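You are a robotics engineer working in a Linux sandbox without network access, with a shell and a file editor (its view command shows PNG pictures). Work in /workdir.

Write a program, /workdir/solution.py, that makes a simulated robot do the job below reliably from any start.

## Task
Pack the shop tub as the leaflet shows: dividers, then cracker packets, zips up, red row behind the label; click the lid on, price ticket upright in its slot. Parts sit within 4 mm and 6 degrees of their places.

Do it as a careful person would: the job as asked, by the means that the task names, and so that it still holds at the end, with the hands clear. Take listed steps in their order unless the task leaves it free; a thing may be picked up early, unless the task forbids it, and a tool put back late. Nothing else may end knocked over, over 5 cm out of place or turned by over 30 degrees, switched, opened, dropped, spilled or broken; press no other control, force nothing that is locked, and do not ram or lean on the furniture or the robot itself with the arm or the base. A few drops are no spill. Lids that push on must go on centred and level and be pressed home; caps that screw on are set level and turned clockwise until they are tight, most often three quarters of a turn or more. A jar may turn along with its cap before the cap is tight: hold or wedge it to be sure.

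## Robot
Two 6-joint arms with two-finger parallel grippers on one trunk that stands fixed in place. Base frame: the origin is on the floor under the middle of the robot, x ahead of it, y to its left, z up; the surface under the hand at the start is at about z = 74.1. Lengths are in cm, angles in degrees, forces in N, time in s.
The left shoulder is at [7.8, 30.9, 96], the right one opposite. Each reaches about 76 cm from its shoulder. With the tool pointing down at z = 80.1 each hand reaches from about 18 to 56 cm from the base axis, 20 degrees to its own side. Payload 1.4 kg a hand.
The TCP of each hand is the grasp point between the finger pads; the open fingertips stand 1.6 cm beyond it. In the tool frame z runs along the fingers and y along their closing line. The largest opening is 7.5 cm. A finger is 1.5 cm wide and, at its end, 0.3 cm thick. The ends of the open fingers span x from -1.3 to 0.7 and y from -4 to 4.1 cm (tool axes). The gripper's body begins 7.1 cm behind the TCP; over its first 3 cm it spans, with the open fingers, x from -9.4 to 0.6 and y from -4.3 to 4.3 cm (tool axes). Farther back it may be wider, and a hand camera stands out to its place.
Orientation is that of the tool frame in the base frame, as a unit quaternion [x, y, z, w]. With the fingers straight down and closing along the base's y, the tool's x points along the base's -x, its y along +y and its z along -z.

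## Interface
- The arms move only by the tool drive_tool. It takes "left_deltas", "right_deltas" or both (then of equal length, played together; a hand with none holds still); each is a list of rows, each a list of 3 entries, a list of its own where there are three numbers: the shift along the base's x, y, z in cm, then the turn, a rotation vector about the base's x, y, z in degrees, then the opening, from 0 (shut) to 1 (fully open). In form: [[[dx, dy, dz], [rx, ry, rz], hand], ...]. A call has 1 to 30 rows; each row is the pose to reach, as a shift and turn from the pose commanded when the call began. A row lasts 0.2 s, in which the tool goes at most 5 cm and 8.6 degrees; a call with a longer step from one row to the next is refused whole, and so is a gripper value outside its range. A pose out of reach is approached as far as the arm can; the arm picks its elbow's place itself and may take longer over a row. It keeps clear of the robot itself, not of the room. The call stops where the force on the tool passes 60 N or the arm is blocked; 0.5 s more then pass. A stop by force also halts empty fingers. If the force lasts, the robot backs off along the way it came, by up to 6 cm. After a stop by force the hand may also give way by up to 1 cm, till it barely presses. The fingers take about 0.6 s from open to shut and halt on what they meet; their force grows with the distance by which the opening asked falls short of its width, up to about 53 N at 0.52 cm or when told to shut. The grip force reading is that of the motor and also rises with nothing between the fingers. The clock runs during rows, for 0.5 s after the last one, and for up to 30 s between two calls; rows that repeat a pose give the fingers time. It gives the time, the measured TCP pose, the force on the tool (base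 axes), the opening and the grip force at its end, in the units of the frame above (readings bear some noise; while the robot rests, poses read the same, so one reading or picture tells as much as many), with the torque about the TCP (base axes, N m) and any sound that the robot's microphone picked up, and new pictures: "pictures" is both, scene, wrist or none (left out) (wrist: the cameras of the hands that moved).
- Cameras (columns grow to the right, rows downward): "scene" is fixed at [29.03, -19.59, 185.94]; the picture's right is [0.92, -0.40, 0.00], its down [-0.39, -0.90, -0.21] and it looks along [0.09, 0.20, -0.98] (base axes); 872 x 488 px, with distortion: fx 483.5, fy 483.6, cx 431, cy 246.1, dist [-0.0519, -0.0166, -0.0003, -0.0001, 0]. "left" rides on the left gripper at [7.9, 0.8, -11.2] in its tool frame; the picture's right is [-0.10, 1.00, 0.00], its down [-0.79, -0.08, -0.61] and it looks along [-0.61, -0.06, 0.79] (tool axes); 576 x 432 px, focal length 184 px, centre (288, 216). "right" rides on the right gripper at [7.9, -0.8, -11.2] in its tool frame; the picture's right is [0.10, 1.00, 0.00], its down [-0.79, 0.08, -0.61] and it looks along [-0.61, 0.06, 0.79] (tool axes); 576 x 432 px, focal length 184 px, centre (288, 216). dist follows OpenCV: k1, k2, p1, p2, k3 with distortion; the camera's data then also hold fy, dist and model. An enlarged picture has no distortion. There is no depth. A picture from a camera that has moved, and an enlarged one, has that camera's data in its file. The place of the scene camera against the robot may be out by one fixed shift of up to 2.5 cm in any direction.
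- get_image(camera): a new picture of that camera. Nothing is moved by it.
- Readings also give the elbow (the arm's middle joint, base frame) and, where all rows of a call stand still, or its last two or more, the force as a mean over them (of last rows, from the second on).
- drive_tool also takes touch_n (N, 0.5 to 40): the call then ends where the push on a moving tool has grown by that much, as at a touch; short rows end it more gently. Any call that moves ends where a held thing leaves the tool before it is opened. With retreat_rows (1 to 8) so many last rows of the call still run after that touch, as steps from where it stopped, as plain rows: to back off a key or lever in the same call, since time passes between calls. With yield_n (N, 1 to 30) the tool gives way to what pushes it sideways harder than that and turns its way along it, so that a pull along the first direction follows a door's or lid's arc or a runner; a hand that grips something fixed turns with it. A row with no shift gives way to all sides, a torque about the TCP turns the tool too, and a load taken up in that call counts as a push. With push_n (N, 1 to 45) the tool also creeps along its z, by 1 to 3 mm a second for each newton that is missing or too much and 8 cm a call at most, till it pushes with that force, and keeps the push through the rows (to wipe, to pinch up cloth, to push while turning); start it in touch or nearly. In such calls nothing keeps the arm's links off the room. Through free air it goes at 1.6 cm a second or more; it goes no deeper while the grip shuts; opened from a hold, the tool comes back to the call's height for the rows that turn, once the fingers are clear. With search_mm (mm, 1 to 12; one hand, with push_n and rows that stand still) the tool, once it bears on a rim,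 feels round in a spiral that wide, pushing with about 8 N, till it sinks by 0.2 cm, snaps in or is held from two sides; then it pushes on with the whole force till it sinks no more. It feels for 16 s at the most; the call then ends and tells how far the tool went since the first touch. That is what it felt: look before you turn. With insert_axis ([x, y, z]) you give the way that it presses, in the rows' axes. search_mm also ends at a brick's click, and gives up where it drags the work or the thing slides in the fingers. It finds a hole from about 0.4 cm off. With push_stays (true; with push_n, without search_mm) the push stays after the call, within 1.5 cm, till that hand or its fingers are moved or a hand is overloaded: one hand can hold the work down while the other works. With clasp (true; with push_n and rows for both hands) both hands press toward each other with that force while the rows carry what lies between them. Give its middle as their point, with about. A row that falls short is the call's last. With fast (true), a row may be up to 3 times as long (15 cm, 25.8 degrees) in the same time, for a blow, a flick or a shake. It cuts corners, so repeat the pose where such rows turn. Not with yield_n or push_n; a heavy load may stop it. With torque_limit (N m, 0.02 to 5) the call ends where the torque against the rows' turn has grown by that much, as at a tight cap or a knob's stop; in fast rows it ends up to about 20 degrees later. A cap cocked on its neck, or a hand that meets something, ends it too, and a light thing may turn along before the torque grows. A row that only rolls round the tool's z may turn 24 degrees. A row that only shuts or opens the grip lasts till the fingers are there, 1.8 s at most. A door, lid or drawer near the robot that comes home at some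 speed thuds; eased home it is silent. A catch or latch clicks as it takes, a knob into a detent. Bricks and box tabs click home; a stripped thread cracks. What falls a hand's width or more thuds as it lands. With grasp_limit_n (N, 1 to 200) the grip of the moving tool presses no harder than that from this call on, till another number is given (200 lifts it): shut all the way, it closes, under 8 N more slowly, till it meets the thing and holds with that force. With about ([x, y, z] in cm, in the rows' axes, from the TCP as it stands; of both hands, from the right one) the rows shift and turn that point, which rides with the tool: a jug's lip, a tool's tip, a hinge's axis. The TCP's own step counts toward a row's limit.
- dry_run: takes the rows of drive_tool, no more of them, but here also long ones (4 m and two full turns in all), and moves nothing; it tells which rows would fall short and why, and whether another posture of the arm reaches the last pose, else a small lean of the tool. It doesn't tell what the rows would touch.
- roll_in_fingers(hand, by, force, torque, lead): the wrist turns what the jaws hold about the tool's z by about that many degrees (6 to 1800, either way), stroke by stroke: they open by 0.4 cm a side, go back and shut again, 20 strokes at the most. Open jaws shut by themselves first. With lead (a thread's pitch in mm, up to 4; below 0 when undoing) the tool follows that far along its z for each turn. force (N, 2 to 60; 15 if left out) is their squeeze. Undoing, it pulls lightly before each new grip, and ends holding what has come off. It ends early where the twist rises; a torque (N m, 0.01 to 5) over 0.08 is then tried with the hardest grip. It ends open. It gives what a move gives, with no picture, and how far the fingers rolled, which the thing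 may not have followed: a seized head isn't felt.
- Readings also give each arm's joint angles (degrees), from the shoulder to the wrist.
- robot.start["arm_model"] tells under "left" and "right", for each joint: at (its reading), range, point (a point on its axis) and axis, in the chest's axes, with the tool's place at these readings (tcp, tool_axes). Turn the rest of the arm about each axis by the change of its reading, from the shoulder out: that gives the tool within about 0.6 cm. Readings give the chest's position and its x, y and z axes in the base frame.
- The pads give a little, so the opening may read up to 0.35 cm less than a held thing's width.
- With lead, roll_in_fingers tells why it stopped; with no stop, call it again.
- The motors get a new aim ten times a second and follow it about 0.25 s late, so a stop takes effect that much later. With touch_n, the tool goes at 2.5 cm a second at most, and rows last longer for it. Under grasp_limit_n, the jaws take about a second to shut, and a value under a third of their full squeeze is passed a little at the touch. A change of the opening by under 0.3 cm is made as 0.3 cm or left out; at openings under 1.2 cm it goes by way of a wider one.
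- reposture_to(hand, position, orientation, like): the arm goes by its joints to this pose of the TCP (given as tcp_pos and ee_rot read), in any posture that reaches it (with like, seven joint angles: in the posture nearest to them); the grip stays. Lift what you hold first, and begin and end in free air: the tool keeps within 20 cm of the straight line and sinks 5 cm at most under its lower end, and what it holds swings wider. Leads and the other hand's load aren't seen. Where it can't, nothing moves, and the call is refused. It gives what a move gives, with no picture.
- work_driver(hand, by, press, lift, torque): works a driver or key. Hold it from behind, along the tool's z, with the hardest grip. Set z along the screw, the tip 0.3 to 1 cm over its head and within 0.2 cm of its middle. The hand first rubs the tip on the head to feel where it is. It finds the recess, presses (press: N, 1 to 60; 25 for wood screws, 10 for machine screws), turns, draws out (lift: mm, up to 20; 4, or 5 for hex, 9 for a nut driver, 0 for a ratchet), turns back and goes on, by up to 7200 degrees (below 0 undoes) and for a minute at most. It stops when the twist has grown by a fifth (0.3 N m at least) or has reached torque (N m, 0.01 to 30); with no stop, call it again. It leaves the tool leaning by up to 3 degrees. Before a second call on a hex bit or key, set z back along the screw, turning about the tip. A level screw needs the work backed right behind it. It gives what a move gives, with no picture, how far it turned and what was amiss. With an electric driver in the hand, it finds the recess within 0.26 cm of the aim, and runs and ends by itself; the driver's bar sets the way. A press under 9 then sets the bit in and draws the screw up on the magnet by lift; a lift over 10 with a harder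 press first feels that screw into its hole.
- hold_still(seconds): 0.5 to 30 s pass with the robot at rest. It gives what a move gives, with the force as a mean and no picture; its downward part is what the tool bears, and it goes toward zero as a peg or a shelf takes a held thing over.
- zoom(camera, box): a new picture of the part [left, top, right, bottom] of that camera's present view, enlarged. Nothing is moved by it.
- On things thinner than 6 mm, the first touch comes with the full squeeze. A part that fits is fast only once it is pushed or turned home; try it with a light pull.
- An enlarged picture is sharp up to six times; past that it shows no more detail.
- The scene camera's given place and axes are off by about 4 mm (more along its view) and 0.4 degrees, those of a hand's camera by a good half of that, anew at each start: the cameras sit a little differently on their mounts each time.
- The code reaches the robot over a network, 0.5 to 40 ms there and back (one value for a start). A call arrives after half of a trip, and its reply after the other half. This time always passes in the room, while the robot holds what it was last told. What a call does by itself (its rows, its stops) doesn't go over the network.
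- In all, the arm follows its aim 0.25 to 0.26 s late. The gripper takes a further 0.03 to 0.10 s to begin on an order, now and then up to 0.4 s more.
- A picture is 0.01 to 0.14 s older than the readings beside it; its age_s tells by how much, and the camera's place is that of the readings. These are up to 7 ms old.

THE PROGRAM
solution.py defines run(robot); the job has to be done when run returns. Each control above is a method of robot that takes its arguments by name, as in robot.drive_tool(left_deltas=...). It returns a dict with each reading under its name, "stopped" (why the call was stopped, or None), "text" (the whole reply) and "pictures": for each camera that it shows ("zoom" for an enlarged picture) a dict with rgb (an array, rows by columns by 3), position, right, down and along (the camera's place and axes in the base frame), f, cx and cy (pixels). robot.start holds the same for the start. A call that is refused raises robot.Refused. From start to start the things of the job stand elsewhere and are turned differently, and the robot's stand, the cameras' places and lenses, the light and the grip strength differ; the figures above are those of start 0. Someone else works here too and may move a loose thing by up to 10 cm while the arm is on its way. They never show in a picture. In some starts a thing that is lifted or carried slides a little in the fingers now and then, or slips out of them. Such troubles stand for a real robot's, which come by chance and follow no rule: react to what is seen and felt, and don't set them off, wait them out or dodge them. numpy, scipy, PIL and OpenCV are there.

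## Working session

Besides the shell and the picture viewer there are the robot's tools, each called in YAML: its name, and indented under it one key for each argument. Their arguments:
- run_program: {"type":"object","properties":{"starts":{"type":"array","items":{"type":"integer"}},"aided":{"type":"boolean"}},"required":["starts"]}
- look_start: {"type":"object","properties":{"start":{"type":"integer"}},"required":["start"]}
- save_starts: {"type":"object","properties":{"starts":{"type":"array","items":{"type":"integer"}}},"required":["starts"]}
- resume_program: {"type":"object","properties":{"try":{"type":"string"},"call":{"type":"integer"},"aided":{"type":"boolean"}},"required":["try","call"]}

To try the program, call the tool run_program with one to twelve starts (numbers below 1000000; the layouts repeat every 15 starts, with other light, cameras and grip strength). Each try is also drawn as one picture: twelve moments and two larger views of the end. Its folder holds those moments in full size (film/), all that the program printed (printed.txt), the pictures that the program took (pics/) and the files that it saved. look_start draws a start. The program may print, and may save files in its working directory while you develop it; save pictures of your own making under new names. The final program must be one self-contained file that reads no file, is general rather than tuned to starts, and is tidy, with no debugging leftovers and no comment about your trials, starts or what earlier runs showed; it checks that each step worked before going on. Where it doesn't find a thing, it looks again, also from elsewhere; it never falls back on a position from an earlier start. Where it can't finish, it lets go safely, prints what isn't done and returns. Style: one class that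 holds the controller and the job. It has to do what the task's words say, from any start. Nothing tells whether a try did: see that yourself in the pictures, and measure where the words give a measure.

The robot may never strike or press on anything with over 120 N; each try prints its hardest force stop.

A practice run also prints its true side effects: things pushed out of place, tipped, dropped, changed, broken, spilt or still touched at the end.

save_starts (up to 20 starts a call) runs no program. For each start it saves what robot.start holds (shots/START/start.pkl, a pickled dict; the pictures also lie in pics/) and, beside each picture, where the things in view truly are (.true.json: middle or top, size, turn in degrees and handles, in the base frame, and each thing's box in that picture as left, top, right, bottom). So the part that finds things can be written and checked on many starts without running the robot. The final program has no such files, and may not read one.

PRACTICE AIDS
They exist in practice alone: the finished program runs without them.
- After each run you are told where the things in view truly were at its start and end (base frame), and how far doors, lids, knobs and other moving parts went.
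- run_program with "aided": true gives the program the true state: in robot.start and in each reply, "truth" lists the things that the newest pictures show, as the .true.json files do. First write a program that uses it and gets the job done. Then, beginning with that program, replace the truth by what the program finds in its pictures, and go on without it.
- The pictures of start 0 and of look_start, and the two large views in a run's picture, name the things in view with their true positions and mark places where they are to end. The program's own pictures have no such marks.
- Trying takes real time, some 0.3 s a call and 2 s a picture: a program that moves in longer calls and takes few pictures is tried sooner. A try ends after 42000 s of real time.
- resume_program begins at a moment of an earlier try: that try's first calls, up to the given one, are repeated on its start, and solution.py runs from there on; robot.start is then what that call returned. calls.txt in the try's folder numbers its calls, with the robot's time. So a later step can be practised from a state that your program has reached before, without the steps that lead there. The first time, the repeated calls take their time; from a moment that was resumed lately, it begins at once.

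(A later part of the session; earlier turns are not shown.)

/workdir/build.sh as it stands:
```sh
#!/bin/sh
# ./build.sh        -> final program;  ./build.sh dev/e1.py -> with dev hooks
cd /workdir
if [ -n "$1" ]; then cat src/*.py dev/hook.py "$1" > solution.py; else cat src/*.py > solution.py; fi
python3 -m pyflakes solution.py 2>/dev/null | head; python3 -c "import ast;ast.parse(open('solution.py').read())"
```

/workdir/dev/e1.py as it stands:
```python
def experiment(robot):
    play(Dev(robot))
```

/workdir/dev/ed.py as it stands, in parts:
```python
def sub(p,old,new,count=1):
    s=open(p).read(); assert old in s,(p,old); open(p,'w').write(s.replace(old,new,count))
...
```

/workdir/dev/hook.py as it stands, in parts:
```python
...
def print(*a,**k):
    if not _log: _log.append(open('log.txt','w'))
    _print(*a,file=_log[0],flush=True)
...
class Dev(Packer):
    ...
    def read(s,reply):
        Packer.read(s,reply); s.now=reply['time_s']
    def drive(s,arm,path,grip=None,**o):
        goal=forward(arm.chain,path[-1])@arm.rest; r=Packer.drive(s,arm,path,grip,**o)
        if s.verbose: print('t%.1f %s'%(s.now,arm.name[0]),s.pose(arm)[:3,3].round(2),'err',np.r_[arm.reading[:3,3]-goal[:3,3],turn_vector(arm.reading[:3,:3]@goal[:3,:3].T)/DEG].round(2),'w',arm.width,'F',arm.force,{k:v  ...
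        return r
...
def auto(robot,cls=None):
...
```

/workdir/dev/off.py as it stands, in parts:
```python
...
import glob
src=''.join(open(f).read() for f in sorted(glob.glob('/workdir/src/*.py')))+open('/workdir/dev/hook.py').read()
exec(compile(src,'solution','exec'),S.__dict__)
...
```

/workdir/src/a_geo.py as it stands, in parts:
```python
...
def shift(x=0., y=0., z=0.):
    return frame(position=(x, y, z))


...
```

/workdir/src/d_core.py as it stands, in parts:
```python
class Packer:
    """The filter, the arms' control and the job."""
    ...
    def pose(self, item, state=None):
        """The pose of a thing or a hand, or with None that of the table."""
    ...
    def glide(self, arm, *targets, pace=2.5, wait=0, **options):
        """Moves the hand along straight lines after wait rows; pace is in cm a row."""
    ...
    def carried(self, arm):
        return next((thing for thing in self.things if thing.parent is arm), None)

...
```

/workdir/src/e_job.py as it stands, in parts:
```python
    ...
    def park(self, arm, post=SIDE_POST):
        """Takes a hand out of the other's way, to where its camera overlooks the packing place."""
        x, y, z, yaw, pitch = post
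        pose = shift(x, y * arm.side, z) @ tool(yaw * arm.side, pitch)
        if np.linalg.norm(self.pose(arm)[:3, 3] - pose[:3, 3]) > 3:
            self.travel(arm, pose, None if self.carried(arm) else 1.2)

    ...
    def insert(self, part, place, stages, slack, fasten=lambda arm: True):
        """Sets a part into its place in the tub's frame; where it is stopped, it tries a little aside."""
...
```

```bash
cd /workdir && sed -n 1,400p src/e_job.py
```

```text
    # ------------------------------------------------------------ survey

    def prepare_job(self):
        def upright(length, width, height):
            return -length, length, -width, width, 0, height

        def plate(name, make, length, height):
            return self.new_thing(name, make(), upright(length, PLATE.half, height), enough=.5, arm=self.left,
                                  shapes=(make(), make(False)), wrinkled=False, post=SIDE_POST,
                                  bite=-.3, opening=2.1, release=1.2, squeeze=200, rolls=9)

        self.tub = self.new_thing('tub', tub_model(), upright(TUB.length, TUB.width, TUB.height), enough=.55)
        self.rack = self.new_thing('rack', rack_model(), (-RACK.length, RACK.length, -8.4, 5.9, 0, RACK.height),
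                                   [(0, RACK.pitch), (1.5, 0)], enough=.45)
        self.tray = self.new_thing('tray', tray_model(), upright(10.45, 8.85, TRAY.height),
                                   [(0, TRAY.row), (TRAY.pitch, 0)], enough=.42)
        self.lid = self.new_thing('lid', lid_model(), upright(LID.length, LID.width, LID.top), arm=self.left,
                                  shapes=[lid_model()] * 2, wrinkled=False, post=SIDE_POST,
                                  bite=-.1, opening=3., release=3., squeeze=200, rolls=21)
        self.ticket = plate('ticket', ticket_model, TICKET.width, TICKET.height)
        self.shorts = [plate('short divider', short_model, PLATE.short, PLATE.height) for _ in range(2)]
        self.longs = [plate('long divider', long_model, PLATE.long, PLATE.height) for _ in range(3)]
        pillow = packet_model()
        self.packets = [self.new_thing('packet', pillow, upright(PACKET.width, PACKET.half, PACKET.height), enough=.4,
                                       arm=self.right, shapes=[pillow] * 2, wrinkled=True, post=FRONT_POST,
                                       bite=1., opening=2.4, release=1., squeeze=12, rolls=6) for _ in range(12)]
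        for slot, part in enumerate([self.ticket, *self.shorts, *self.longs], -3):
            part.home = self.rack, shift(0, slot * RACK.pitch, RACK.foot)
            self.assume(part, *part.home, sigmas(.05, .3))
        for k, part in enumerate(self.packets):
            part.home = self.tray, shift((k % 3 - 1) * TRAY.pitch, (k // 3 - 1.5) * TRAY.row, TRAY.foot)
            part.settled = False
            self.assume(part, *part.home, sigmas(.1, 1.))
        for thing in (self.tub, self.rack, self.tray, self.lid):
            self.assume_standing(thing, shift(-100, 0))
            thing.origin = None
        self.site = None

    def other(self, arm):
        return self.left if arm is self.right else self.right

    def parts_of(self, stand):
        return [part for part in self.things if part.parent is stand]

    def near(self, thing, pose, length, angle):
        return (np.abs(untwist(inverse(pose) @ self.pose(thing))) < sigmas(length, angle)).all()

    def park(self, arm, post=SIDE_POST):
        """Takes a hand out of the other's way, to where its camera overlooks the packing place."""
        x, y, z, yaw, pitch = post
        pose = shift(x, y * arm.side, z) @ tool(yaw * arm.side, pitch)
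        if np.linalg.norm(self.pose(arm)[:3, 3] - pose[:3, 3]) > 3:
            self.travel(arm, pose, None if self.carried(arm) else 1.2)

    def discover(self, arm, thing, middle, extent, yaws=np.arange(-145, -34, 6.)):
        """Finds a thing somewhere round middle, from one lookout after another."""
        for aside, yaw, pitch, distance in ((0, 0, 20, 42), (8, 20, 25, 38), (-8, -20, 25, 38), (0, 0, 40, 42)):
            point = np.array([middle[0] - 3, middle[1] + aside, ORIGIN[2]])
            poses = (self.vantage(arm, point, self.bearing(arm, point) / 2 + yaw, pitch + more, 0, distance + more / 2)
                     for more in range(0, 31, 5))
            pose = next((pose for pose in poses if self.height(pose) > 17 and self.reaches(arm, pose)), None)
            if pose is not None:
                self.travel(arm, pose, None if self.carried(arm) else OPEN)
                if self.find(arm, thing, middle, extent, yaws):
                    return
        raise Setback('the %s was not found' % thing.name)

    def overlook(self, arm, pose, yaw, pitch, roll, distance):
        """Takes a camera over a place, from the side that yaw gives, leaning as the reach asks."""
        point = apply(pose, (0, -1, 3))
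        bearing = self.bearing(arm, point)
        poses = (self.vantage(arm, point, bearing + yaw, pitch + more * np.cos(yaw * DEG),
                              roll - more * np.sin(yaw * DEG), distance + more / 4) for more in range(0, 31, 5))
        pose = next((pose for pose in poses if self.height(pose) > 15 and self.reaches(arm, pose)), None)
        if pose is not None:
            self.travel(arm, pose, OPEN)
        return pose is not None

    def calibrate(self, arm, thing):
        """Looks at a thing from several sides, which brings out the arm's hidden errors."""
        for side in ((0, 25, 0, 30), (60, 10, -15, 27), (0, 5, 15, 28), (-65, 10, 20, 28), (-20, 35, -15, 36)):
            if self.overlook(arm, self.pose(thing), *side):
                self.locate(arm, thing)

    def sample_tints(self, view):
        """The colour that shines through each packet's shoulder, and on how many px it shows."""
        u, w = np.mgrid[-1.6:1.7:.15, 5.4:7.3:.15].reshape(2, -1)
        picture, samples = np.log(cv2.GaussianBlur(view.rgb, (0, 0), 1.5) + 5), np.zeros((12, 3))
        for sample, packet in zip(samples, self.packets):
            pose = inverse(self.eye(view.arm)) @ self.pose(packet)
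            eye = inverse(pose)[:3, 3] - (0, 0, 6.5)
            points = apply(pose, np.c_[u, np.sign(eye[1]) * np.minimum((8.3 - w) / 2.4, .9), w])
            spots = project(view, points)
            clear = ((spots > 2) & (spots < np.array(picture.shape[1::-1]) - 3)).all(1)
            self.cover(view, packet)
            for cover, blocks in view.covers:
                clear &= ~hidden(apply(inverse(cover), points), inverse(cover)[:3, 3], blocks + (-.2, .2))
            if clear.sum() > 20:
                red, green, blue = picture[tuple(spots[clear].round().astype(int).T[::-1])].T
                facing = max(abs(eye[1]) / np.linalg.norm(eye) - .15, 0)
                sample[:] = np.mean(red - green), np.mean(blue - green), clear.mean() * facing
        return samples

    def sort_packets(self):
        """Tells the packets' colours, three of each, from as many looks as it takes to be sure."""
        arm, tray, names = self.right, self.tray, np.repeat(list(COLOURS), 3)
        wanted = np.array([COLOURS[name] for name in names])
        wanted -= wanted.mean(0)
        looks, doubt = [], 1.
        for yaw, pitch, distance in ((0, 25, 34), (-20, 15, 32), (20, 35, 36), (25, 15, 30), (-25, 30, 34)):
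            facing = heading(self.pose(tray)) + 90 - self.bearing(arm, self.pose(tray)[:3, 3])
            if self.overlook(arm, self.pose(tray), facing + yaw, pitch, 0, distance):
                self.locate(arm, tray)
                shoulders = [apply(self.pose(packet), (0, 0, 7)) for packet in self.packets]
                looks.append(self.sample_tints(self.photograph(arm, shoulders, 3.)))
            if len(looks) < 3:
                continue
            samples, weights, tints = np.array(looks)[..., :2], np.array(looks)[..., 2:] + 1e-6, np.zeros((12, 2))
            for _ in range(8):
                casts = ((samples - tints) * weights).sum(1, keepdims=True) / weights.sum(1, keepdims=True)
                tints = ((samples - casts) * weights).sum(0) / weights.sum(0)
            tints = (tints - tints.mean(0)) * wanted.std() / tints.std(0).mean()
            costs = np.square(tints[:, None] - wanted).sum(2)
            rows, chosen = linear_sum_assignment(costs)
            doubt = costs[rows, chosen].sum() / np.square(wanted).sum()
            for packet, name in zip(self.packets, names[chosen]):
                packet.name = name + ' packet'
            if (names[costs.argmin(1)] == names[chosen]).all() and weights.sum(0).min() > .2:
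                break
        if doubt > .4:
            raise Setback('the packets\' colours could not be told')

    def survey(self):
        for arm in self.arms:
            self.park(arm)
        self.discover(self.right, self.tray, (50, -27), (14, 22))
        self.calibrate(self.right, self.tray)
        self.sort_packets()
        self.discover(self.right, self.tub, (55, 0), (12, 20))
        self.park(self.right)
        self.discover(self.left, self.rack, (50, 32), (16, 24))
        self.calibrate(self.left, self.rack)
        self.discover(self.left, self.lid, (70, 35), (17, 21))
        self.discover(self.left, self.tub, (55, 0), (12, 20))

    def locate(self, arm, thing, *beside):
        """Looks at a standing thing again, and at those beside; searches for it if it is no longer where it was."""
        view = self.photograph(arm, self.extent(thing, *beside))
        if self.track(view, thing):
            for other in beside:
                self.track(view, other)
            return
        pose = self.pose(thing)
        around = pose[:2, 3], (12, 12), heading(pose) + SWING
        if not self.find(arm, thing, *around):
            self.discover(arm, thing, *around)

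    # ------------------------------------------------------------ shifting things on the table

    def approach(self, arm, stand, choose, rise, opening):
        """Hovers over the grasp that choose() gives in the frame of stand, until a look confirms it."""
        for _ in range(5):
            grasp = choose()
            if grasp is None:
                raise OutOfReach('the %s is out of reach' % stand.name)
            before = self.pose(stand) @ grasp
            self.travel(arm, self.above(arm, before, rise), opening)
            hover = self.pose(arm)
            self.locate(arm, stand)
            moved = untwist(inverse(before) @ self.pose(stand) @ grasp) / sigmas(1, 6)
            stayed = np.linalg.norm(self.pose(arm)[:3, 3] - hover[:3, 3]) < 1.5
            if np.linalg.norm(moved) < 1 and stayed and self.reaches(arm, self.pose(stand) @ grasp):
                return grasp
        raise Setback('the %s does not stay in its place' % stand.name)

    def descend(self, arm, target, touch=12):
        """Comes down on a pose from straight above; returns by how much it was stopped short."""
        over = shift(z=2.5) @ target
        self.glide(arm, over if self.reaches(arm, over) else self.above(arm, target, 2.5))
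        self.glide(arm, target, touch_n=touch)
        if self.pose(arm)[2, 3] < target[2, 3] - .15:
            self.glide(arm, target)
        return self.pose(arm)[2, 3] - target[2, 3]

    def berth(self, stand, *poses):
        """How far a stand would stay from the other things on its way through the poses."""
        points = box_points(stand.hull)
        way = [blend(a, b, part) for a, b in zip(poses, poses[1:]) for part in np.linspace(.15, 1, 7)] or poses
        return self.room(np.vstack([apply(pose, points) for pose in way]), stand, *self.parts_of(stand)).min()

    def detours(self, stand, goal):
        """Poses by way of which a stand may slide to goal, those that keep clear of the other things first."""
        start = self.pose(stand)
        poses = [blend(start, goal, .5), shift(y=goal[1, 3] - start[1, 3]) @ start, shift(goal[0, 3] - start[0, 3]) @ start]
        poses += [shift(x, y) @ blend(start, goal, part) for part in (0, .5) for x in (-3, -7) for y in (0, -3, 3)]
        return sorted(poses, key=lambda pose: -min(self.berth(stand, start, pose, goal), 1.5))

    def first_grip(self, arm, stand, grasps, opening, *poses):
        """The first grasp that the arm reaches with the stand at each pose, clear of the other things."""
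        probes = self.probes(arm, opening)
        for grasp in grasps:
            if (all(self.reaches(arm, pose @ grasp, shift(z=1.5) @ pose @ grasp) for pose in poses)
                    and self.headroom(apply(poses[0] @ grasp, probes), stand) > .15):
                return grasp
        return None

    def slide(self, arm, stand, goal, grasps, opening):
        """Takes a stand by a wall and slides it to goal, round whatever is in the way."""
        self.park(self.other(arm))
        grasp = self.approach(arm, stand, lambda: self.first_grip(arm, stand, grasps, opening, self.pose(stand), goal),
                              max(12 - grasps[0][2, 3], 5), opening)
        start = self.pose(stand)
        stand.origin = start if stand.origin is None else stand.origin
        if self.descend(arm, start @ grasp) > .5:
            self.lift(arm, 3, 7)
            return
        detour = next((pose for pose in self.detours(stand, goal) if self.reaches(arm, pose @ grasp)), start)
        self.set_grip(arm, 0, grasp_limit_n=30)
        with suppress(Slipped):
            self.glide(arm, *(shift(z=.3) @ pose @ grasp for pose in (start, detour, goal)), goal @ grasp, pace=1.)
        self.set_grip(arm, opening)
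        self.assume_standing(stand, self.pose(arm) @ inverse(grasp), 1., 6.)
        self.lift(arm, 3, 9)
        self.locate(arm, stand)

    def fetch_tub(self):
        """Brings the tub to a place where both hands reach all of it."""
        tub = self.tub
        if self.site is None:
            self.site = max((on_table(x, y) @ turn(W, -90) for x in (37, 35.5, 34) for y in (-1, 1, -3)),
                            key=lambda pose: min(self.berth(tub, pose), 3.5))
        for _ in range(4):
            if self.near(tub, self.site, 1.5, 7):
                return
            depth = -.3 if any(part.wrinkled for part in self.parts_of(tub)) else .7
            options = []
            for arm in self.arms:
                grasps = [shift(-arm.side * (TUB.length - .1), v, TUB.height - depth) @ tool(90, pitch)
                          for pitch in range(15, 51, 5) for v in (0, -TUB.row)]
                if self.lid.parent is tub:
                    grasps = [shift(z=LID.seat + LID.top) @ tool(flip, pitch) for pitch in (15, 30) for flip in (0, 180)]
                grasp = self.first_grip(arm, tub, grasps, 2.6, shift(1.) @ self.pose(tub), self.site)
                if grasp is not None and not self.carried(arm):
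                    options.append((grasp[2, 2], arm, grasps))
            if not options:
                raise Setback('the tub is out of reach')
            _, arm, grasps = min(options, key=lambda option: option[0])
            with suppress(OutOfReach):
                self.slide(arm, tub, self.site, grasps, 2.6)
                self.locate(self.other(arm), tub)
        raise Setback('the tub could not be brought to the packing place')

    def slide_tray(self, goal):
        """Slides the tray by the front wall of an empty pocket."""
        pockets = [packet.home[1] for packet in self.packets if packet.parent is not self.tray]
        grasps = [pocket @ shift(u, -1.38, TRAY.height - TRAY.foot - .2) @ tool(flip, pitch)
                  for pocket in pockets for flip, u in ((180, 1.5), (0, -1.5), (0, 0)) for pitch in (15, 25)]
        self.slide(self.right, self.tray, goal, grasps, 1.8)

    def bring_tray(self, packet):
        """Slides the tray as little as it takes to have all its packets within reach, or at least this one."""
        tray, start = self.tray, self.pose(self.tray)
        moves = sorted(product(range(-14, 1, 2), range(-10, 5, 2), (0, -12, 12)),
                       key=lambda move: np.linalg.norm(np.multiply(move, (1, 1.5, .4))))
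        goals = [shift(x, y) @ start @ turn(W, angle) for x, y, angle in moves[1:]]
        for wanted, spare in ((self.parts_of(tray), 2.), ([packet], 1.)):
            for goal in goals:
                if (self.berth(tray, goal) > 1.5 and self.berth(tray, start, self.detours(tray, goal)[0], goal) > 1
                        and all(self.least_roll(part, shift(spare) @ goal @ part.base) <= part.rolls
                                for part in wanted[::-1])):
                    return self.slide_tray(goal)
        raise Setback('the %s cannot be brought within reach' % packet.name)

    def slide_rack(self, goal):
        """Slides the rack by a pair of bars from which the divider is gone."""
        grasps = [shift(0, v, RACK.height + .8) @ tool(flip, pitch, out * roll) for roll in (0, 5, 10, 15)
                  for v in (2 * RACK.pitch, 0) for pitch in (15, 25) for flip, out in ((0, 1), (180, -1))]
        self.slide(self.left, self.rack, goal, grasps, 2.1)

    def drag(self, arm, spot, way):
        """Presses the fingertip down from a spot and draws it along; returns the shift that it made."""
        self.glide(arm, spot @ shift(z=-1.5), spot, pace=.8)
        self.press(arm, 3)
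        start = self.pose(arm)
        self.glide(arm, shift(*way) @ start, pace=.6, wait=1, push_n=3, insert_axis=[0, 0, -1])
        end = self.pose(arm)
        self.glide(arm, end @ shift(z=-1), pace=.6)
        self.lift(arm, 2 + int(8 * (self.room(end[None, :3, 3])[0] < -1)), 7 + 4 * (self.room(end[None, :3, 3])[0] < -1))
        return shift(*(end - start)[:2, 3])

    def drag_lid(self, way, spots, opening, tilts):
        """Draws the lid over the table, with the lower fingertip pressed down from one of the spots."""
        arm, lid = self.left, self.lid
        grasps = [shift(*spot) @ tool(flip, pitch, out * tilt) @ shift(0, -out * opening / 2, -TIP) for tilt in tilts
                  for spot in spots for pitch in (15, 25, 5, 35) for flip, out in ((0, 1), (180, -1))]

        def choose():
            return self.first_grip(arm, lid, grasps, opening, self.pose(lid), shift(*way) @ self.pose(lid))

        grasp = self.approach(arm, lid, choose, 4., opening)
        self.assume_standing(lid, self.drag(arm, self.pose(lid) @ grasp, way) @ self.pose(lid), 1.2, 7.)
        self.locate(arm, lid)

    def bring_lid(self):
        """Draws the lid in until its ridge can be taken, and the rack too where that is in the way."""
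        lid, arm = self.lid, self.left
        behind_ridge = 10, [(0, 1.5, LID.top + .5)], 0., range(10, 46, 5)
        in_slot = 6, [(u, .35, LID.top + .5) for u in (0, -2, 2)], 1.55, (54, 58, 62)
        hooks = behind_ridge, in_slot, (6, [(0, -4.5, LID.height + .7)], 0., (45, 50, 55, 60))
        for _ in range(10):
            pose = self.pose(lid)
            inward = -self.outward(arm, pose)
            ways = np.arange(0, 26.)
            rolls = [self.least_roll(lid, shift(*way * inward) @ pose) for way in ways]
            free = next((way - 1 for way in ways[1:] if self.berth(lid, shift(*way * inward) @ pose) < 1.2), ways[-1])
            enough, easy = (next((way for way, roll in zip(ways, rolls) if roll <= most), ways[-1])
                            for most in (lid.rolls - 3, 6))
            if rolls[0] <= 9 or (rolls[0] <= lid.rolls and free < 3):
                return
            if free < enough:
                self.slide_rack(shift(*min(easy - free + 1, 12) * inward) @ self.pose(self.rack))
                continue
            for most, *hook in hooks:
                with suppress(OutOfReach):
                    self.drag_lid(min(easy, free, most) * inward, *hook)
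                    break
        raise Setback('the lid could not be drawn within reach')

    # ------------------------------------------------------------ taking and setting parts

    def grasps(self, part, pose):
        """The reachable grasps on the top of a part at this pose, those with the least roll first."""
        arm, top = part.arm, shift(z=part.hull[2, 1] + part.bite)
        for roll in range(0, part.rolls + 1, 3):
            for flip in (0, 180)[::arm.side]:
                outward = np.sign((pose @ tool(flip))[:3, 1] @ self.outward(arm, pose))
                for pitch in (15, 20, 25, 10):
                    grasp = top @ tool(flip, pitch, outward * roll)
                    if (self.reaches(arm, pose @ grasp, shift(z=2) @ pose @ grasp)
                            and self.raised(arm, pose @ grasp, 7) is not None):
                        yield roll, grasp, top @ tool(flip, pitch)

    def least_roll(self, part, pose):
        return next(self.grasps(part, pose), (90,))[0]

    def facing(self, arm, place, grasp):
        """The way round, of the two that look alike, in which an arm can hold a part at a place in the tub's frame."""
        pose = self.pose(self.tub) @ place
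        return next((half for half in (np.eye(4), turn(W, 180)) if self.reaches(arm, pose @ half @ grasp)), None)

    def seize(self, arm, part, grasp, squeeze, widths=(EMPTY, OPEN)):
        """Shuts the fingers on a part; opens them again unless they halt within the widths."""
        opening = arm.width
        self.set_grip(arm, 0, grasp_limit_n=squeeze)
        if not widths[0] < arm.width < widths[1]:
            self.set_grip(arm, opening)
            return False
        part.grasp, part.settled = grasp, False
        self.assume(part, arm, inverse(grasp), np.zeros(6))
        self.loosen(part, sigmas((.3, .05, .25), (4, 4, 1) if part.fallen else (.7, 1.2, .7)), grasp)
        return True

    def take(self, part, hover):
        """Takes a standing part by its top, in a way that lets the arm bring it to hover in the tub's frame."""
        arm, stand = part.arm, part.parent or part

        def choose():
            for _, grasp, held in self.grasps(part, self.pose(part)):
                if self.facing(arm, shift(0, .7) @ hover, held) is not None:
                    part.grasp = held
                    return inverse(self.pose(stand)) @ self.pose(part) @ grasp
            return None

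        self.park(self.other(arm), part.post)
        for _ in range(2):
            grasp = self.approach(arm, stand, choose, 5., 1.5 if stand is self.tub else part.opening)
            part.source = self.pose(part)
            taken = self.descend(arm, self.pose(stand) @ grasp) < .45 and self.seize(arm, part, part.grasp, part.squeeze)
            self.lift(arm, *(10, 11) if stand is self.tub else (3, 7))
            if taken:
                return
        raise Slipped('the %s is not where it stood' % part.name)

    def miss(self, part, goal):
        """How far a part is from goal in the tub's frame: at its foot, or at its middle once it is let go."""
        middle = shift(z=part.hull[2, 1] / 2 * (not self.is_arm(part.parent)))
        return np.abs(untwist(inverse(self.pose(self.tub) @ goal @ middle) @ self.pose(part) @ middle))

    def inspect(self, arm, part):
        """Looks at the tub and at a part that the arm is setting into it, with both cameras."""
        for eye in (self.other(arm), arm):
            view = self.photograph(eye, self.extent(self.tub, part), 1.)
            self.track(view, self.tub)
            if not part.wrinkled or self.height(self.pose(part)) > TUB.height - 1:
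                self.track(view, part)

    def bring(self, part, goal, **options):
        return self.glide(part.parent, self.pose(self.tub) @ goal @ inverse(self.in_hand(part)), **options)
```

```bash
cd /workdir && sed -n 401,800p src/e_job.py; cat src/z_end.py
```

```text
    def carry(self, part, hover):
        """Carries a held part to hover in the tub's frame; returns the way round that it faces."""
        arm, tub = part.parent, self.tub
        for _ in range(4):
            self.park(self.other(arm), part.post)
            before, half = self.pose(tub), self.facing(arm, hover, inverse(self.in_hand(part)))
            if half is not None:
                self.travel(arm, before @ hover @ half @ inverse(self.in_hand(part)))
            self.locate(self.other(arm), tub, part)
            if half is not None and np.linalg.norm((self.pose(tub) - before)[:2, 3]) < 1.5:
                return half
            self.fetch_tub()
        raise Setback('the %s could not be brought over the tub' % part.name)

    def lower(self, part, place, stages, slack):
        """Lowers a held part, setting it straight at each (rise, tolerance); tells whether it got to its place."""
        for rise, tolerance in stages:
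            for _ in range(4):
                self.bring(part, shift(z=rise) @ place, touch_n=8)
                self.inspect(part.parent, part)
                miss = self.miss(part, shift(z=rise) @ place)
                if (miss < tolerance).all() or miss[2] > .7:
                    break
            if part.parent.width < EMPTY:
                raise Slipped('the %s is not in the hand' % part.name)
            if miss[2] > .7:
                return False
        self.bring(part, place, touch_n=8, pace=.4)
        return (self.miss(part, place) < slack).all()

    def let_go(self, part, place):
        arm = part.parent
        self.relax(arm)
        self.set_grip(arm, part.release)
        self.assume(part, self.tub, place, sigmas((.15, .1, .3), (1.5, 2, 1)))
        self.lift(arm, 5, 8)
        self.inspect(arm, part)

    def insert(self, part, place, stages, slack, fasten=lambda arm: True):
        """Sets a part into its place in the tub's frame; where it is stopped, it tries a little aside."""
        hover = shift(z=stages[0][0] + .5) @ place
        asides = [(0, 0), (0, 0), (.15, 0), (-.15, 0), (0, .15), (0, -.15), (.3, 0), (-.3, 0)]
        for _ in range(8):
            try:
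                if part.fallen and self.recover(part, place, hover, slack):
                    return
                if not self.is_arm(part.parent):
                    self.take(part, hover)
                goal = place @ self.carry(part, hover)
                if self.lower(part, goal @ shift(*asides.pop(0)), stages, slack) and fasten(part.parent):
                    self.let_go(part, goal)
                    if (self.miss(part, goal) < slack).all():
                        return
                else:
                    self.relax(part.parent)
                    self.bring(part, shift(z=stages[0][0]) @ goal)
                    self.jolt(part)
            except Slipped:
                self.lose(part)
        raise Setback('the %s does not go into its place' % part.name)

    # ------------------------------------------------------------ parts that have fallen

    def lose(self, part):
        part.fallen, part.shape, part.source = True, part.shapes[1], self.pose(part)
        self.assume_standing(part, shift(-100, 0))

    def look_round(self, arm, part, middle, extent, distance):
        """Pairs of pictures of a place from all sides, each with its camera's pose and what may hide the part."""
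        place, views = shift(middle[0], middle[1] + 1, middle[2] - 3), []
        corners = middle + box_points([(-extent, extent), (-extent, extent), (-3, 3)])
        corners = corners[np.hypot(*(corners - middle).T[:2]) < 1.1 * extent]
        self.park(self.other(arm))
        for yaw, pitch, roll in ((65, 10, -20), (20, -12, 0), (0, 22, 0), (-75, 0, 12)):
            if not self.overlook(arm, place, yaw, pitch, roll, distance):
                continue
            for aside in (0, 3.5):
                self.glide(arm, shift(*-aside * self.outward(arm, self.pose(arm))) @ self.pose(arm), pace=1.2)
                view = self.photograph(arm, corners)
                for stand in (self.tray, self.rack, self.tub):
                    self.track(view, stand)
                self.cover(view, part)
                view.eye = self.eye(arm)
                views.append(view)
        return views

    def hunt(self, part):
        """Searches for a part round where it was last known, then farther off; a closer look settles each find."""
        last = apply(part.source, part.hull.mean(1))
        for x, y in ((0, 0), (12, 0), (-6, 14), (-6, -14), (14, 20), (14, -20)):
            middle, merit = np.array([last[0] + x, last[1] + y, ORIGIN[2] + 3]), 1.
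            for extent, distance in ((15, 34), (part.hull[:, 1].max() - .5, 27)):
                if merit > .55:
                    self.assume_standing(part, shift(-100, 0))
                    arm = part.arm if abs(middle[1]) < 10 else self.left if middle[1] > 0 else self.right
                    found = self.make_out(self.look_round(arm, part, middle, extent, distance), part, middle, extent)
                    middle, merit = apply(found.pose, part.hull.mean(1)), found.merit
            if merit > .85:
                part.source = found.pose
                return self.assume(part, None, inverse(on_table()) @ found.pose, sigmas(.12, 1.2))
        raise Setback('the %s has fallen and was not found' % part.name)

    def top_grasps(self, part):
        return [shift(z=part.hull[2, 1] + part.bite) @ tool(flip, pitch) for pitch in (15, 25, 5) for flip in (0, 180)]

    def holds(self, part):
        """The ways to take a part that lies anyhow: by its top, by its faces at another side, or by two sides."""
        length, half, height = part.hull[:, 1]
        for pitch, flip, roll in product((15, 25, 5, -8), (0, 180), (0, -10, 10, -20, 20)):
            top = shift(z=height + part.bite)
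            yield Record(grasp=top @ tool(flip, pitch, roll), held=top @ tool(flip, pitch), opening=part.opening - .4,
                         widths=(EMPTY, 2 if part is self.lid else .8), squeeze=part.squeeze, top=True, flat=False,
                         cost=abs(roll) / 25 + abs(pitch - 15) / 60)
        if part is self.lid:
            return
        spots = [(u, w, np.sign(u) * 90) for u in (-length, length) for w in (.27 * height, .5 * height)]
        spots += [(u, 0, 180) for u in ((0, 1.5 - length, length - 1.5) if length > 4 else (0,))]
        for (u, w, angle), flip, pitch in product(spots, (0, 180), range(-45, 46, 15)):
            grasp = shift(u, 0, w) @ turn(V, angle) @ shift(z=-.3) @ tool(flip, pitch)
            yield Record(grasp=grasp, held=grasp, opening=half + 1.8, widths=(max(half - .1, EMPTY), 2 * half + .4),
                         squeeze=part.squeeze, top=False, flat=False, cost=1 + abs(pitch) / 90)
        if length > 4:
            yaw, width, spots = 0, height, [(u, 0, height / 2) for u in (-4.4, 4.4)]
        else:
            yaw, width, spots = 90, 2 * length, [(0, 0, height * share) for share in (.42, .25, .58)]
        rolls = (0, -12, 12) if part.wrinkled else (0,)
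        for spot, side, flip, pitch, roll in product(spots, (-90, 90), (0, 180), range(-30, 46, 15), rolls):
            grasp, held = (shift(*spot) @ turn(U, side) @ turn(W, yaw) @ shift(z=-.65 * half) @ tool(flip, pitch, angle)
                           @ shift(z=-TIP) for angle in (roll, roll))
            yield Record(grasp=grasp, held=held, opening=width + 1., widths=(width - .6, width + .5),
                         squeeze=20 if length > 4 else 8, top=False, flat=not part.wrinkled,
                         cost=1.2 + abs(pitch) / 60 + abs(roll) / 30)

    def takers(self, part, grasp, opening):
        """The grasps on a part's top that keep clear of a hand that holds it elsewhere."""
        giver, taker = apply(grasp, hand_points(opening)), hand_points(part.opening)
        needed = np.where(taker[:, 2] > -2, 1., 2.5)
        return [top for top in self.top_grasps(part) if (cdist(giver, apply(top, taker)) > needed).all()]

    def safest(self, part, holds, suits=lambda arm, hold: True):
        """The arm and the hold that come least near to the other things, and the risk of that."""
        pose, best = self.pose(part), (np.inf, np.inf, None, None)
        for hold, arm in product(sorted(holds, key=lambda hold: hold.cost), self.arms):
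            target = pose @ hold.grasp
            if (hold.cost < best[0] and target[2, 2] < -.55 and self.reaches(arm, target, target @ shift(z=-4))
                    and self.reaches(arm, shift(*self.outward(arm, pose) + 2 * W) @ target) and suits(arm, hold)):
                points = apply(target @ shift(z=-.6), hand_points(hold.opening, .5))
                gaps = np.minimum(self.room(points, part, exact=True), points[:, 2] - ORIGIN[2])
                risk = np.maximum(.3 - gaps, 0).sum()
                if hold.cost + risk < best[0]:
                    best = hold.cost + risk, risk, arm, hold
        return best[1:]

    def nudge(self, part):
        """Draws a fallen part by a fingertip to where the fingers have more room, if there is such a place."""
        pose, way = self.pose(part), ZERO
        points = apply(pose, box_points(part.hull, 1.)) + 3 * W

        def cramp(way):
            far = min(np.hypot(*(points.mean(0) + way - arm.chain.points[0])[:2]) for arm in self.arms) - 45
            return np.square(np.maximum(3 - self.room(points + way, part, exact=True), 0)).mean() + max(far, 0) / 10

        for _ in range(16):
            way = min((way + (x, y, 0) for x, y in product((0, -.5, .5), repeat=2)), key=cramp)
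        spots = (box_points(part.hull * [[1], [0], [1]], 2.) + part.hull.mean(1)) / 2
        tips = [Record(grasp=inverse(pose) @ shift(*spot + (part.hull[1, 1] + .6) * W) @ tool(yaw, pitch) @ shift(z=-TIP),
                       opening=0., cost=np.linalg.norm(spot - points.mean(0) + 3 * W - way / 4) / 2 + pitch / 100)
                for spot in apply(pose, np.unique(spots, axis=0)) for yaw in range(-120, 121, 30) for pitch in (5, 30)]
        risk, arm, tip = self.safest(part, tips)
        if np.linalg.norm(way) < .9 or risk > 1.5:
            return False
        self.close_in(arm, part, tip)
        part.source = self.drag(arm, self.pose(part) @ tip.grasp, way) @ pose
        return True

    def close_in(self, arm, part, hold):
        """Brings a hand to just short of its hold on a fallen part, looking on the way."""
        self.park(self.other(arm))
        self.travel(arm, self.above(arm, self.pose(part) @ hold.grasp @ shift(z=-4), 7), hold.opening)
        for back in (4, 2):
            view = self.photograph(arm, self.extent(part), 5.)
            for thing in (self.tray, self.rack, self.tub, part):
                self.track(view, thing)
            self.glide(arm, self.pose(part) @ hold.grasp @ shift(z=-back), touch_n=10)

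    def pick_up(self, arm, part, hold):
        self.close_in(arm, part, hold)
        self.track(self.photograph(arm, self.extent(part)), part)
        target = self.pose(part) @ hold.grasp
        self.glide(arm, target @ shift(z=-1.2), target, touch_n=8, pace=.4)
        if hold.flat and abs(self.pose(part)[2, 1]) > .99:
            self.press(arm, 2, 4)
        if (inverse(target) @ self.pose(arm))[2, 3] > -.6:
            self.seize(arm, part, hold.held, hold.squeeze, hold.widths)
        self.lift(arm, 10, 11)

    def meeting(self, part, hover):
        """A pose of a held part, and a grasp on its top, at which both arms are most at ease."""
        giver, held = part.parent, inverse(self.in_hand(part))
        taker, options = self.other(giver), []
        grasps = [grasp for grasp in self.takers(part, held, giver.width)
                  if self.facing(taker, shift(0, .7) @ hover, grasp) is not None]

        def ease(arm, pose):
            if apply(pose, (-4.4, 0, -20))[1] * arm.side < 7 or pose[2, 2] > .2:
                return -1
            sets = [self.joints_for(arm, pose @ shift(z=-back)) for back in (0, 8)]
            return min(-1 if joints is None else np.abs(arm.limits.T - joints).min() for joints in sets)

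        for matrix in Rotation.from_quat(np.random.default_rng(0).normal(size=(1500, 4))).as_matrix():
            pose = frame(matrix, (44, 0, ORIGIN[2] + 23)) @ shift(*-part.hull.mean(1))
            giving = ease(giver, pose @ held)
            options += [(min(giving, ease(taker, pose @ grasp)), pose, grasp) for grasp in grasps if giving > 0]
        margin, pose, grasp = max(options, key=lambda option: option[0], default=(0, None, None))
        if margin < 2:
            raise Setback('the %s cannot be passed to the other hand' % part.name)
        return pose, grasp

    def hand_over(self, part, hover):
        """Passes a part to the other hand, which takes it by its top."""
        giver, taker = part.parent, self.other(part.parent)
        for _ in range(4):
            pose, grasp = self.meeting(part, hover)
            self.park(taker)
            self.travel(giver, pose @ inverse(self.in_hand(part)))
            self.travel(taker, self.pose(part) @ grasp @ shift(z=-8), part.opening)
            for back in (5, 2.5, 0):
                for arm in (giver, taker):
                    self.track(self.photograph(arm, self.extent(part)), part)
                self.glide(taker, *(self.pose(part) @ grasp @ shift(z=-depth) for depth in (back + 2, back)), pace=.6)
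            taken = self.seize(taker, part, grasp, part.squeeze, (EMPTY, .8))
            if taken:
                self.set_grip(giver, giver.width + 1.2)
            free = giver if taken else taker
            self.glide(free, self.pose(free) @ shift(z=-7), pace=1.)
            if taken:
                return
            self.jolt(part)
        raise Setback('the %s could not be passed to the other hand' % part.name)

    def recover(self, part, place, hover, slack):
        """Gets a fallen part into a hand by its top; tells whether instead it has fallen into its place."""
        def suits(arm, hold):
            if hold.top:
                return self.facing(arm, shift(0, .7) @ hover, hold.held) is not None
            return self.takers(part, hold.held, hold.opening)

        holds, hold = list(self.holds(part)), Record(top=False)
        for count in range(7):
            if self.is_arm(part.parent):
                if not hold.top:
                    self.hand_over(part, hover)
                part.fallen, part.shape = False, part.shapes[0]
                return False
            self.hunt(part)
            for goal in (place, place @ turn(W, 180)):
                if (self.miss(part, goal) < slack).all() and part is not self.lid:
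                    part.fallen, part.shape = False, part.shapes[0]
                    self.assume(part, self.tub, goal, sigmas(.15, 1.5))
                    return True
            risk, arm, hold = self.safest(part, holds, suits)
            if not (risk > 1.5 and count < 4 and self.nudge(part)) and arm is not None:
                hold.cost += .7
                self.pick_up(arm, part, hold)
        raise Setback('the %s has fallen and could not be picked up' % part.name)

    # ------------------------------------------------------------ the job

    def set_divider(self, plate, place):
        stages = [(TUB.height + .5, sigmas((.12, .2, .4), (2, 1.2, 1.5))),
                  (PLATE.height + .7, sigmas((.1, .1, .4), (2, 1, 1.))), (.6, sigmas((.3, .25, .4), (3, 2, 2)))]
        self.insert(plate, place, stages, sigmas((.35, .35, .3), (5, 2.5, 3)))

    def set_packet(self, row, place):
        waiting = [packet for packet in self.packets if packet.name.startswith(row) and packet.parent is not self.tub]
        packet = min(waiting, key=lambda packet: (packet.parent is self.tray, packet.home[1][1, 3]))
        if packet.parent is self.tray and self.least_roll(packet, shift(.5) @ self.pose(packet)) > packet.rolls:
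            self.bring_tray(packet)
        stages = [(TUB.height + .5, sigmas((.2, .2, .5), (2, 2, 3))),
                  (PLATE.height + .7, sigmas((.12, .25, .4), (2, 1.5, 3))), (.8, sigmas((.4, .4, .5), (3, 3, 4)))]
        self.insert(packet, place, stages, sigmas((.4, .4, .4), (5, 5, 6)))

    def click(self, arm):
        """Presses the lid harder and harder until it is heard to snap on."""
        for force in (15, 25, 35, 45, 45):
            if 'snap' not in self.heard:
                self.press(arm, force, 12)
        self.loosen(self.tub, sigmas((.8, .8, 0), (0, 0, 3)))
        return 'snap' in self.heard

    def close_lid(self):
        lid, tub = self.lid, self.tub
        if lid.parent is None and not lid.fallen:
            self.park(self.right)
            self.discover(self.left, lid, self.pose(lid)[:2, 3], (12, 12), heading(self.pose(lid)) + SWING)
            self.bring_lid()
        self.heard = ''
        stages = [(2.5, sigmas((.2, .2, .5), (1.5, 1.5, 1.5))), (.9, sigmas((.1, .1, .25), (.8, .6, .5)))]
        self.insert(lid, shift(z=LID.seat), stages, sigmas((.7, .7, .4), (5, 5, 3)), self.click)
        self.things = [thing for thing in self.things if thing is not lid]
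        tub.shape, tub.hull[2, 1] = placed(lid.shape, shift(z=LID.seat), tub.hull), LID.seat + LID.top
        self.loosen(tub, sigmas((.2, .2, .12), (.1, .1, .5)))

    def set_ticket(self):
        depth = LID.top - LID.floor
        stages = [(depth + 1.2, sigmas((.2, .2, .4), (2, 1.5, 1.5))), (depth + .4, sigmas((.07, .1, .2), (2, 1, .8))),
                  (.4, sigmas((.3, .25, .4), (3, 3, 3)))]
        self.insert(self.ticket, shift(z=LID.seat + LID.floor), stages, sigmas((.35, .35, .35), (5, 4, 4)))

    def put_back(self, stand, move):
        for _ in range(3):
            if stand.origin is None or self.near(stand, stand.origin, 2, 15):
                return
            move(stand.origin)
        raise Setback('the %s is not back in its place' % stand.name)

    def steps(self):
        floor = shift(z=TUB.floor)
        yield 'finding the things', self.survey
        yield 'fetching the tub', self.fetch_tub
        for plate, u in zip(self.shorts, (TUB.groove, -TUB.groove)):
            yield 'short divider', partial(self.set_divider, plate, floor @ shift(u) @ turn(W, 90))
        for plate, v in zip(self.longs, (TUB.row, 0, -TUB.row)):
            yield 'long divider', partial(self.set_divider, plate, floor @ shift(0, v))
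        for row, colour in enumerate(COLOURS):
            for u in (TUB.cell, 0, -TUB.cell):
                yield colour + ' packet', partial(self.set_packet, colour, floor @ shift(u, (row - 1.5) * TUB.row))
        yield 'tray back in its place', partial(self.put_back, self.tray, self.slide_tray)
        yield 'lid', self.close_lid
        yield 'ticket', self.set_ticket
        yield 'rack back in its place', partial(self.put_back, self.rack, self.slide_rack)
        for arm in self.arms:
            yield arm.name + ' hand clear', partial(self.park, arm)

    def attempt(self, step):
        """Does a step, afresh after a setback; returns the last setback if it never worked."""
        for _ in range(3):
            try:
                return step()
            except (Setback, self.robot.Refused) as trouble:
                setback = trouble
        return setback

    def give_up(self):
        """Sets down what the hands hold where it was taken, and takes them clear."""
        for arm in self.arms:
            part = self.carried(arm)
            with suppress(Setback, self.robot.Refused):
                self.lift(arm, 5, 10)
                if part is not None:
                    target = part.source @ inverse(self.in_hand(part))
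                    self.travel(arm, self.above(arm, target, 6))
                    self.descend(arm, target, 6)
                    self.set_grip(arm, part.opening)
                    self.things = [thing for thing in self.things if thing is not part]
                    self.lift(arm, 3, 8)
                self.park(arm)

    def work(self):
        steps = list(self.steps())
        for count, (_, step) in enumerate(steps):
            setback = self.attempt(step)
            if setback is not None:
                self.give_up()
                print('Stopped: %s. Not done: %s.' % (setback, ', '.join(name for name, _ in steps[count:])))
                return
        print('The tub is packed, its lid is on and the ticket stands in its slot.')


class Setback(Exception):
    """A step that did not work out."""


class OutOfReach(Setback):
    """A thing stands where the hand cannot take it."""


class Slipped(Setback):
    """A thing has left the fingers."""


def run(robot):
    Packer(robot).work()
```

```bash
cd /workdir && ls runs | tail -8; grep -n "SAVED\|STEP\|SLIP\|SETBACK" runs/047_start32/log.txt; sed -n '/# meeting/,$p' runs/047_start32/log.txt | cut -c1-210 | sed -n 25,60p; tail -n 5 runs/047_start32/calls.txt | cut -c1-400; cat dev/lg.sh dev/ed.py
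```

```text
041_start34
041_start35
042_start33
043_start22
044_start32
045_start32
046_start30
047_start32
2:=== STEP 7 red packet
10:SLIP at step 7 red packet t 312.6 [ 41.99 -23.11  87.67  12.45]
25:SAVED slip205 t 312.6 call 205
101:SAVED hunted248 t 399.2 call 248
247:SETBACK step 7 Setback('the red packet does not go into its place')
395:SETBACK step 7 Setback('the red packet does not go into its place')
517:SETBACK step 7 Setback('the red packet does not go into its place')
518:SAVED fail t 682.2 call 482
   miss [-0.15  0.07 -0.13 -0.02 -0.03 -0.13] own [-0.19  0.04  0.08  0.19 -0.23 -0.02]
t480.4 l [32.81 -7.59 92.69] err [ 0.05  0.08  2.92  0.05  0.09 -0.14] w 0.04 F [ 0.7 -0.6 -0.6] {'touch_n': 8}  
  v117 r track tub ok sc 0.93 n 159 sur 0.1 d [-0.   -0.    0.   -0.01  0.03  0.02] f 553
  v117 r track red packet ok sc 0.79 n 65 sur 0.3 d [-0.    0.03  0.04  0.   -0.05 -0.06] f 553
  v118 l track tub ok sc 0.83 n 85 sur 0.5 d [ 0.   -0.04  0.04 -0.04 -0.03  0.01] f 332
  v118 l track red packet ok sc 0.76 n 36 sur 0.0 d [-0.    0.   -0.01  0.01  0.    0.02] f 332
   miss [-0.1   0.09  2.96 -0.11  0.01 -0.19] own [-0.2   0.04  0.09  0.13 -0.31 -0.08]
t483.0 l [32.77 -7.7  93.93] err [ 0.03 -0.03  0.06 -0.25 -0.15 -0.31] w 0.04 F [-1.   1.5 -0.7]   
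t484.4 l [32.73 -7.67 96.02] err [-0.02  0.03  1.62 -0.04  0.25 -0.04] w 0.04 F [ 0.2  0.  -0.4]   
  v119 r track tub ok sc 0.92 n 165 sur 0.1 d [-0.   -0.   -0.   -0.01  0.02  0.01] f 530
  v119 r track red packet ok sc 0.78 n 64 sur 0.1 d [ 0.1  -0.04  0.03 -0.18 -0.09 -0.14] f 530
t486.9 l [32.65 -7.57 93.61] err [-0.1   0.04 -0.23  0.3  -0.04 -0.03] w 0.04 F [ 0.9 -0.3  1. ] {'touch_n': 8}  
  v120 r track tub ok sc 0.92 n 161 sur 0.0 d [-0.   -0.   -0.   -0.    0.01  0.01] f 553
  v120 r track red packet ok sc 0.79 n 65 sur 0.3 d [-0.09  0.01 -0.01 -0.    0.07 -0.03] f 553
  v121 l track tub ok sc 0.83 n 84 sur 0.5 d [-0.07 -0.01  0.06  0.02  0.05  0.05] f 332
  v121 l track red packet ok sc 0.82 n 38 sur 0.1 d [-0.01  0.02 -0.02  0.05  0.02 -0.02] f 332
   miss [-0.17 -0.07 -0.27  0.05  0.36 -0.1 ] own [-0.19  0.03  0.13  0.01 -0.36 -0.24]
t490.4 l [32.7  -7.6  91.66] err [-0.04  0.1   1.93  0.35  0.1  -0.2 ] w 0.04 F [ 0.7 -0.5 -0.6] {'touch_n': 8}  
  v122 r track tub ok sc 0.91 n 153 sur 0.0 d [-0.   -0.   -0.   -0.    0.01  0.01] f 553
  v123 l track tub ok sc 0.83 n 84 sur 0.1 d [ 0.   -0.01  0.02 -0.03 -0.02 -0.03] f 308
   miss [-0.14 -0.05  1.96 -0.09  0.34 -0.18] own [-0.2   0.03  0.14 -0.   -0.38 -0.26]
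t492.1 l [32.85 -7.69 93.9 ] err [ 0.12 -0.    0.07 -0.31 -0.18  0.2 ] w 0.04 F [-1.9  2.1 -0.7]   
t493.9 l [32.71 -7.7  94.17] err [-0.04 -0.   -0.15  0.11  0.23  0.21] w 0.04 F [ 1.7 -2.   1.2]   
  v124 r track tub ok sc 0.93 n 172 sur 0.0 d [-0.   -0.   -0.   -0.    0.01  0.  ] f 530
  v124 r track red packet ok sc 0.78 n 64 sur 0.0 d [ 0.02  0.01 -0.06  0.04  0.03 -0.06] f 530
t495.8 l [32.76 -7.84 94.02] err [ 0.01 -0.01  0.15 -0.14 -0.06  0.11] w 0.04 F [-0.4  0.7 -1.5] {'touch_n': 8}  
  v125 r track tub ok sc 0.93 n 169 sur 0.0 d [-0.   -0.   -0.   -0.    0.01  0.  ] f 553
  v125 r track red packet ok sc 0.79 n 65 sur 0.6 d [-0.02  0.03  0.04  0.03 -0.01  0.  ] f 553
  v126 l track tub ok sc 0.85 n 86 sur 0.1 d [ 0.   -0.01 -0.02 -0.05 -0.02  0.  ] f 332
  v126 l track red packet ok sc 0.78 n 37 sur 0.0 d [ 0.    0.    0.    0.02 -0.    0.  ] f 332
   miss [ 0.02  0.05  0.19  0.12 -0.15  0.1 ] own [-0.18  0.03  0.1   0.03 -0.39 -0.33]
t498.6 l [32.72 -7.84 93.19] err [-0.04  0.02  3.44  0.01 -0.12  0.09] w 0.04 F [-0.1 -0.1 -0.5] {'touch_n': 8}  
  v127 r track tub ok sc 0.92 n 157 sur 0.0 d [ 0. -0. -0. -0.  0.  0.] f 553
  v127 r track red packet ok sc 0.80 n 66 sur 0.1 d [ 0.01 -0.01 -0.02 -0.04 -0.03 -0.06] f 553
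  v128 l track tub ok sc 0.84 n 86 sur 0.2 d [-0.02  0.01  0.02  0.01 -0.01  0.02] f 332
  v128 l track red packet ok sc 0.75 n 35 sur 0.0 d [-0.    0.   -0.01 -0.    0.01  0.04] f 332
478 677.8 s zoom
479 680.3 s drive_tool
480 680.3 s zoom
481 680.9 s zoom
482 682.2 s drive_tool
#!/bin/sh
# lg.sh run step from to
awk "/=== STEP $2 /,/=== STEP $(($2+1)) /" /workdir/runs/$1/log.txt | grep -E "^(t[0-9]|  v|   miss|SET|SLIP|#)" | sed -E 's/ err \[[^]]*\]//; s/stopped in row.*/STOP/; s/ +/ /g; s/ f [0-9]+$//; s/[{}'"'"']//g' | sed -n "${3:-1},${4:-999}p" | cut -c1-150
def sub(p,old,new,count=1):
    s=open(p).read(); assert old in s,(p,old); open(p,'w').write(s.replace(old,new,count))
def between(p,a,b,new):
    s=open(p).read(); i=s.index(a); j=s.index(b,i); open(p,'w').write(s[:i]+new+s[j:])
A,B,C,D,E=('/workdir/src/%s.py'%n for n in ('a_geo','b_shapes','c_vision','d_core','e_job'))
```

```bash
cd /workdir && python3 - <<'E'
import sys; sys.path.insert(0,'dev')
from ed import *
sub('/workdir/dev/hook.py',"""        Packer.read(s,reply); s.now=reply['time_s']""","""        Packer.read(s,reply); s.now=reply['time_s']
        odd=[l for l in reply.get('text','').split('\\n') if l.strip() and not l.startswith(('time_s','left_','right_','chest','heard','stopped','picture'))]
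        if odd and reply is not s.robot.start: print('#TEXT',' | '.join(odd)[:300])""")
E
cat > dev/e3.py <<'E'
def experiment(robot):
    s=auto(robot)
    part=s.carried(s.left)
    for dz in (-2,-2,4,-4):
        s.glide(s.left, shift(z=dz)@s.pose(s.left), touch_n=8)
    print(s.left.joints,s.right.joints,s.pose(s.right))
    s.glide(s.left, shift(z=3)@s.pose(s.left))
    s.park(s.right)
    for dz in (-4,4):
        s.glide(s.left, shift(z=dz)@s.pose(s.left), touch_n=8)
E
./build.sh dev/e3.py
```

```text
(no output)
```

resume_program:
  try: "047_start32"
  call: 482

```text
start 32: the program ran to its end; ended at 691 s after 7 calls; force stops 0; side effects: shop bag red is still touched; picture: runs/048_start32/film.png
truly, at the start (base frame, cm): shop tub middle [53.9, -7.1, 79.5], turned -110.0 degrees; red cracker packet middle [47.9, -34.3, 79.5], turned -65.0 degrees; red cracker packet middle [53.6, -24.0, 79.5], turned -65.0 degrees; red cracker packet middle [46.5, -42.4, 79.5], turned -65.0 degrees; orange cracker packet middle [40.7, -30.2, 79.5], turned -65.0 degrees; orange cracker packet middle [59.4, -36.3, 79.5], turned -65.0 degrees; orange cracker packet middle [52.2, -32.2, 79.5], turned -65.0 degrees; green cracker packet middle [49.3, -26.1, 79.5], turned -65.0 degrees; green cracker packet middle [43.6, -36.3, 79.5], turned -65.0 degrees; green cracker packet middle [55.1, -38.3, 79.5], turned -65.0 degrees; white cracker packet middle [56.5, -30.2, 79.5], turned -65.0 degrees; white cracker packet middle [45.0, -28.1, 79.5], turned -65.0 degrees; white cracker packet middle [50.8, -40.4, 79.5], turned -65.0 degrees; short divider middle [48.8, 22.9, 78.0], turned -97.0 degrees; short divider middle [51.2, 22.6, 78.0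], turned -97.0 degrees; long divider middle [53.7, 22.3, 78.0], turned -97.0 degrees
truly, at the end (base frame, cm): shop tub middle [37.3, -1.2, 79.5], turned -91.0 degrees; red cracker packet middle [47.9, -34.3, 79.5], turned -65.0 degrees; red cracker packet middle [53.6, -24.0, 79.5], turned -65.0 degrees; red cracker packet middle [33.0, -7.4, 91.0], turned 90.0 degrees; orange cracker packet middle [40.5, -30.7, 79.5], turned -65.0 degrees; orange cracker packet middle [59.4, -36.3, 79.5], turned -65.0 degrees; orange cracker packet middle [52.2, -32.2, 79.5], turned -65.0 degrees; green cracker packet middle [49.3, -26.1, 79.5], turned -65.0 degrees; green cracker packet middle [43.6, -36.3, 79.5], turned -65.0 degrees; green cracker packet middle [55.1, -38.3, 79.5], turned -65.0 degrees; white cracker packet middle [56.5, -30.2, 79.5], turned -65.0 degrees; white cracker packet middle [45.0, -28.1, 79.5], turned -65.0 degrees; white cracker packet middle [50.8, -40.4, 79.5], turned -65.0 degrees; short divider middle [37.3, -4.3, 77.8], turned -1.0 degrees; short divider middle [37.3, 1.8, 77.8], turned -1.0 degrees; long divider middle [40.2, -1.3, 77.8], turned -91.0 degrees
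resume (np.float64(0.0), '047_start32', 'fail')
 experiment
    s.glide(s.left, shift(z=dz)@s.pose(s.left), touch_n=8)
    ~~~~~~~^^^^^^^^^^^^^^^^^^^^^^^^^^^^^^^^^^^^^^^^^^^^^^^
  File "solution.py", line 901, in glide
    raise Setback('a place is out of the %s arm\'s reach' % arm.name)
<run_path>.Setback: a place is out of the left arm's reach

real 10 s
```

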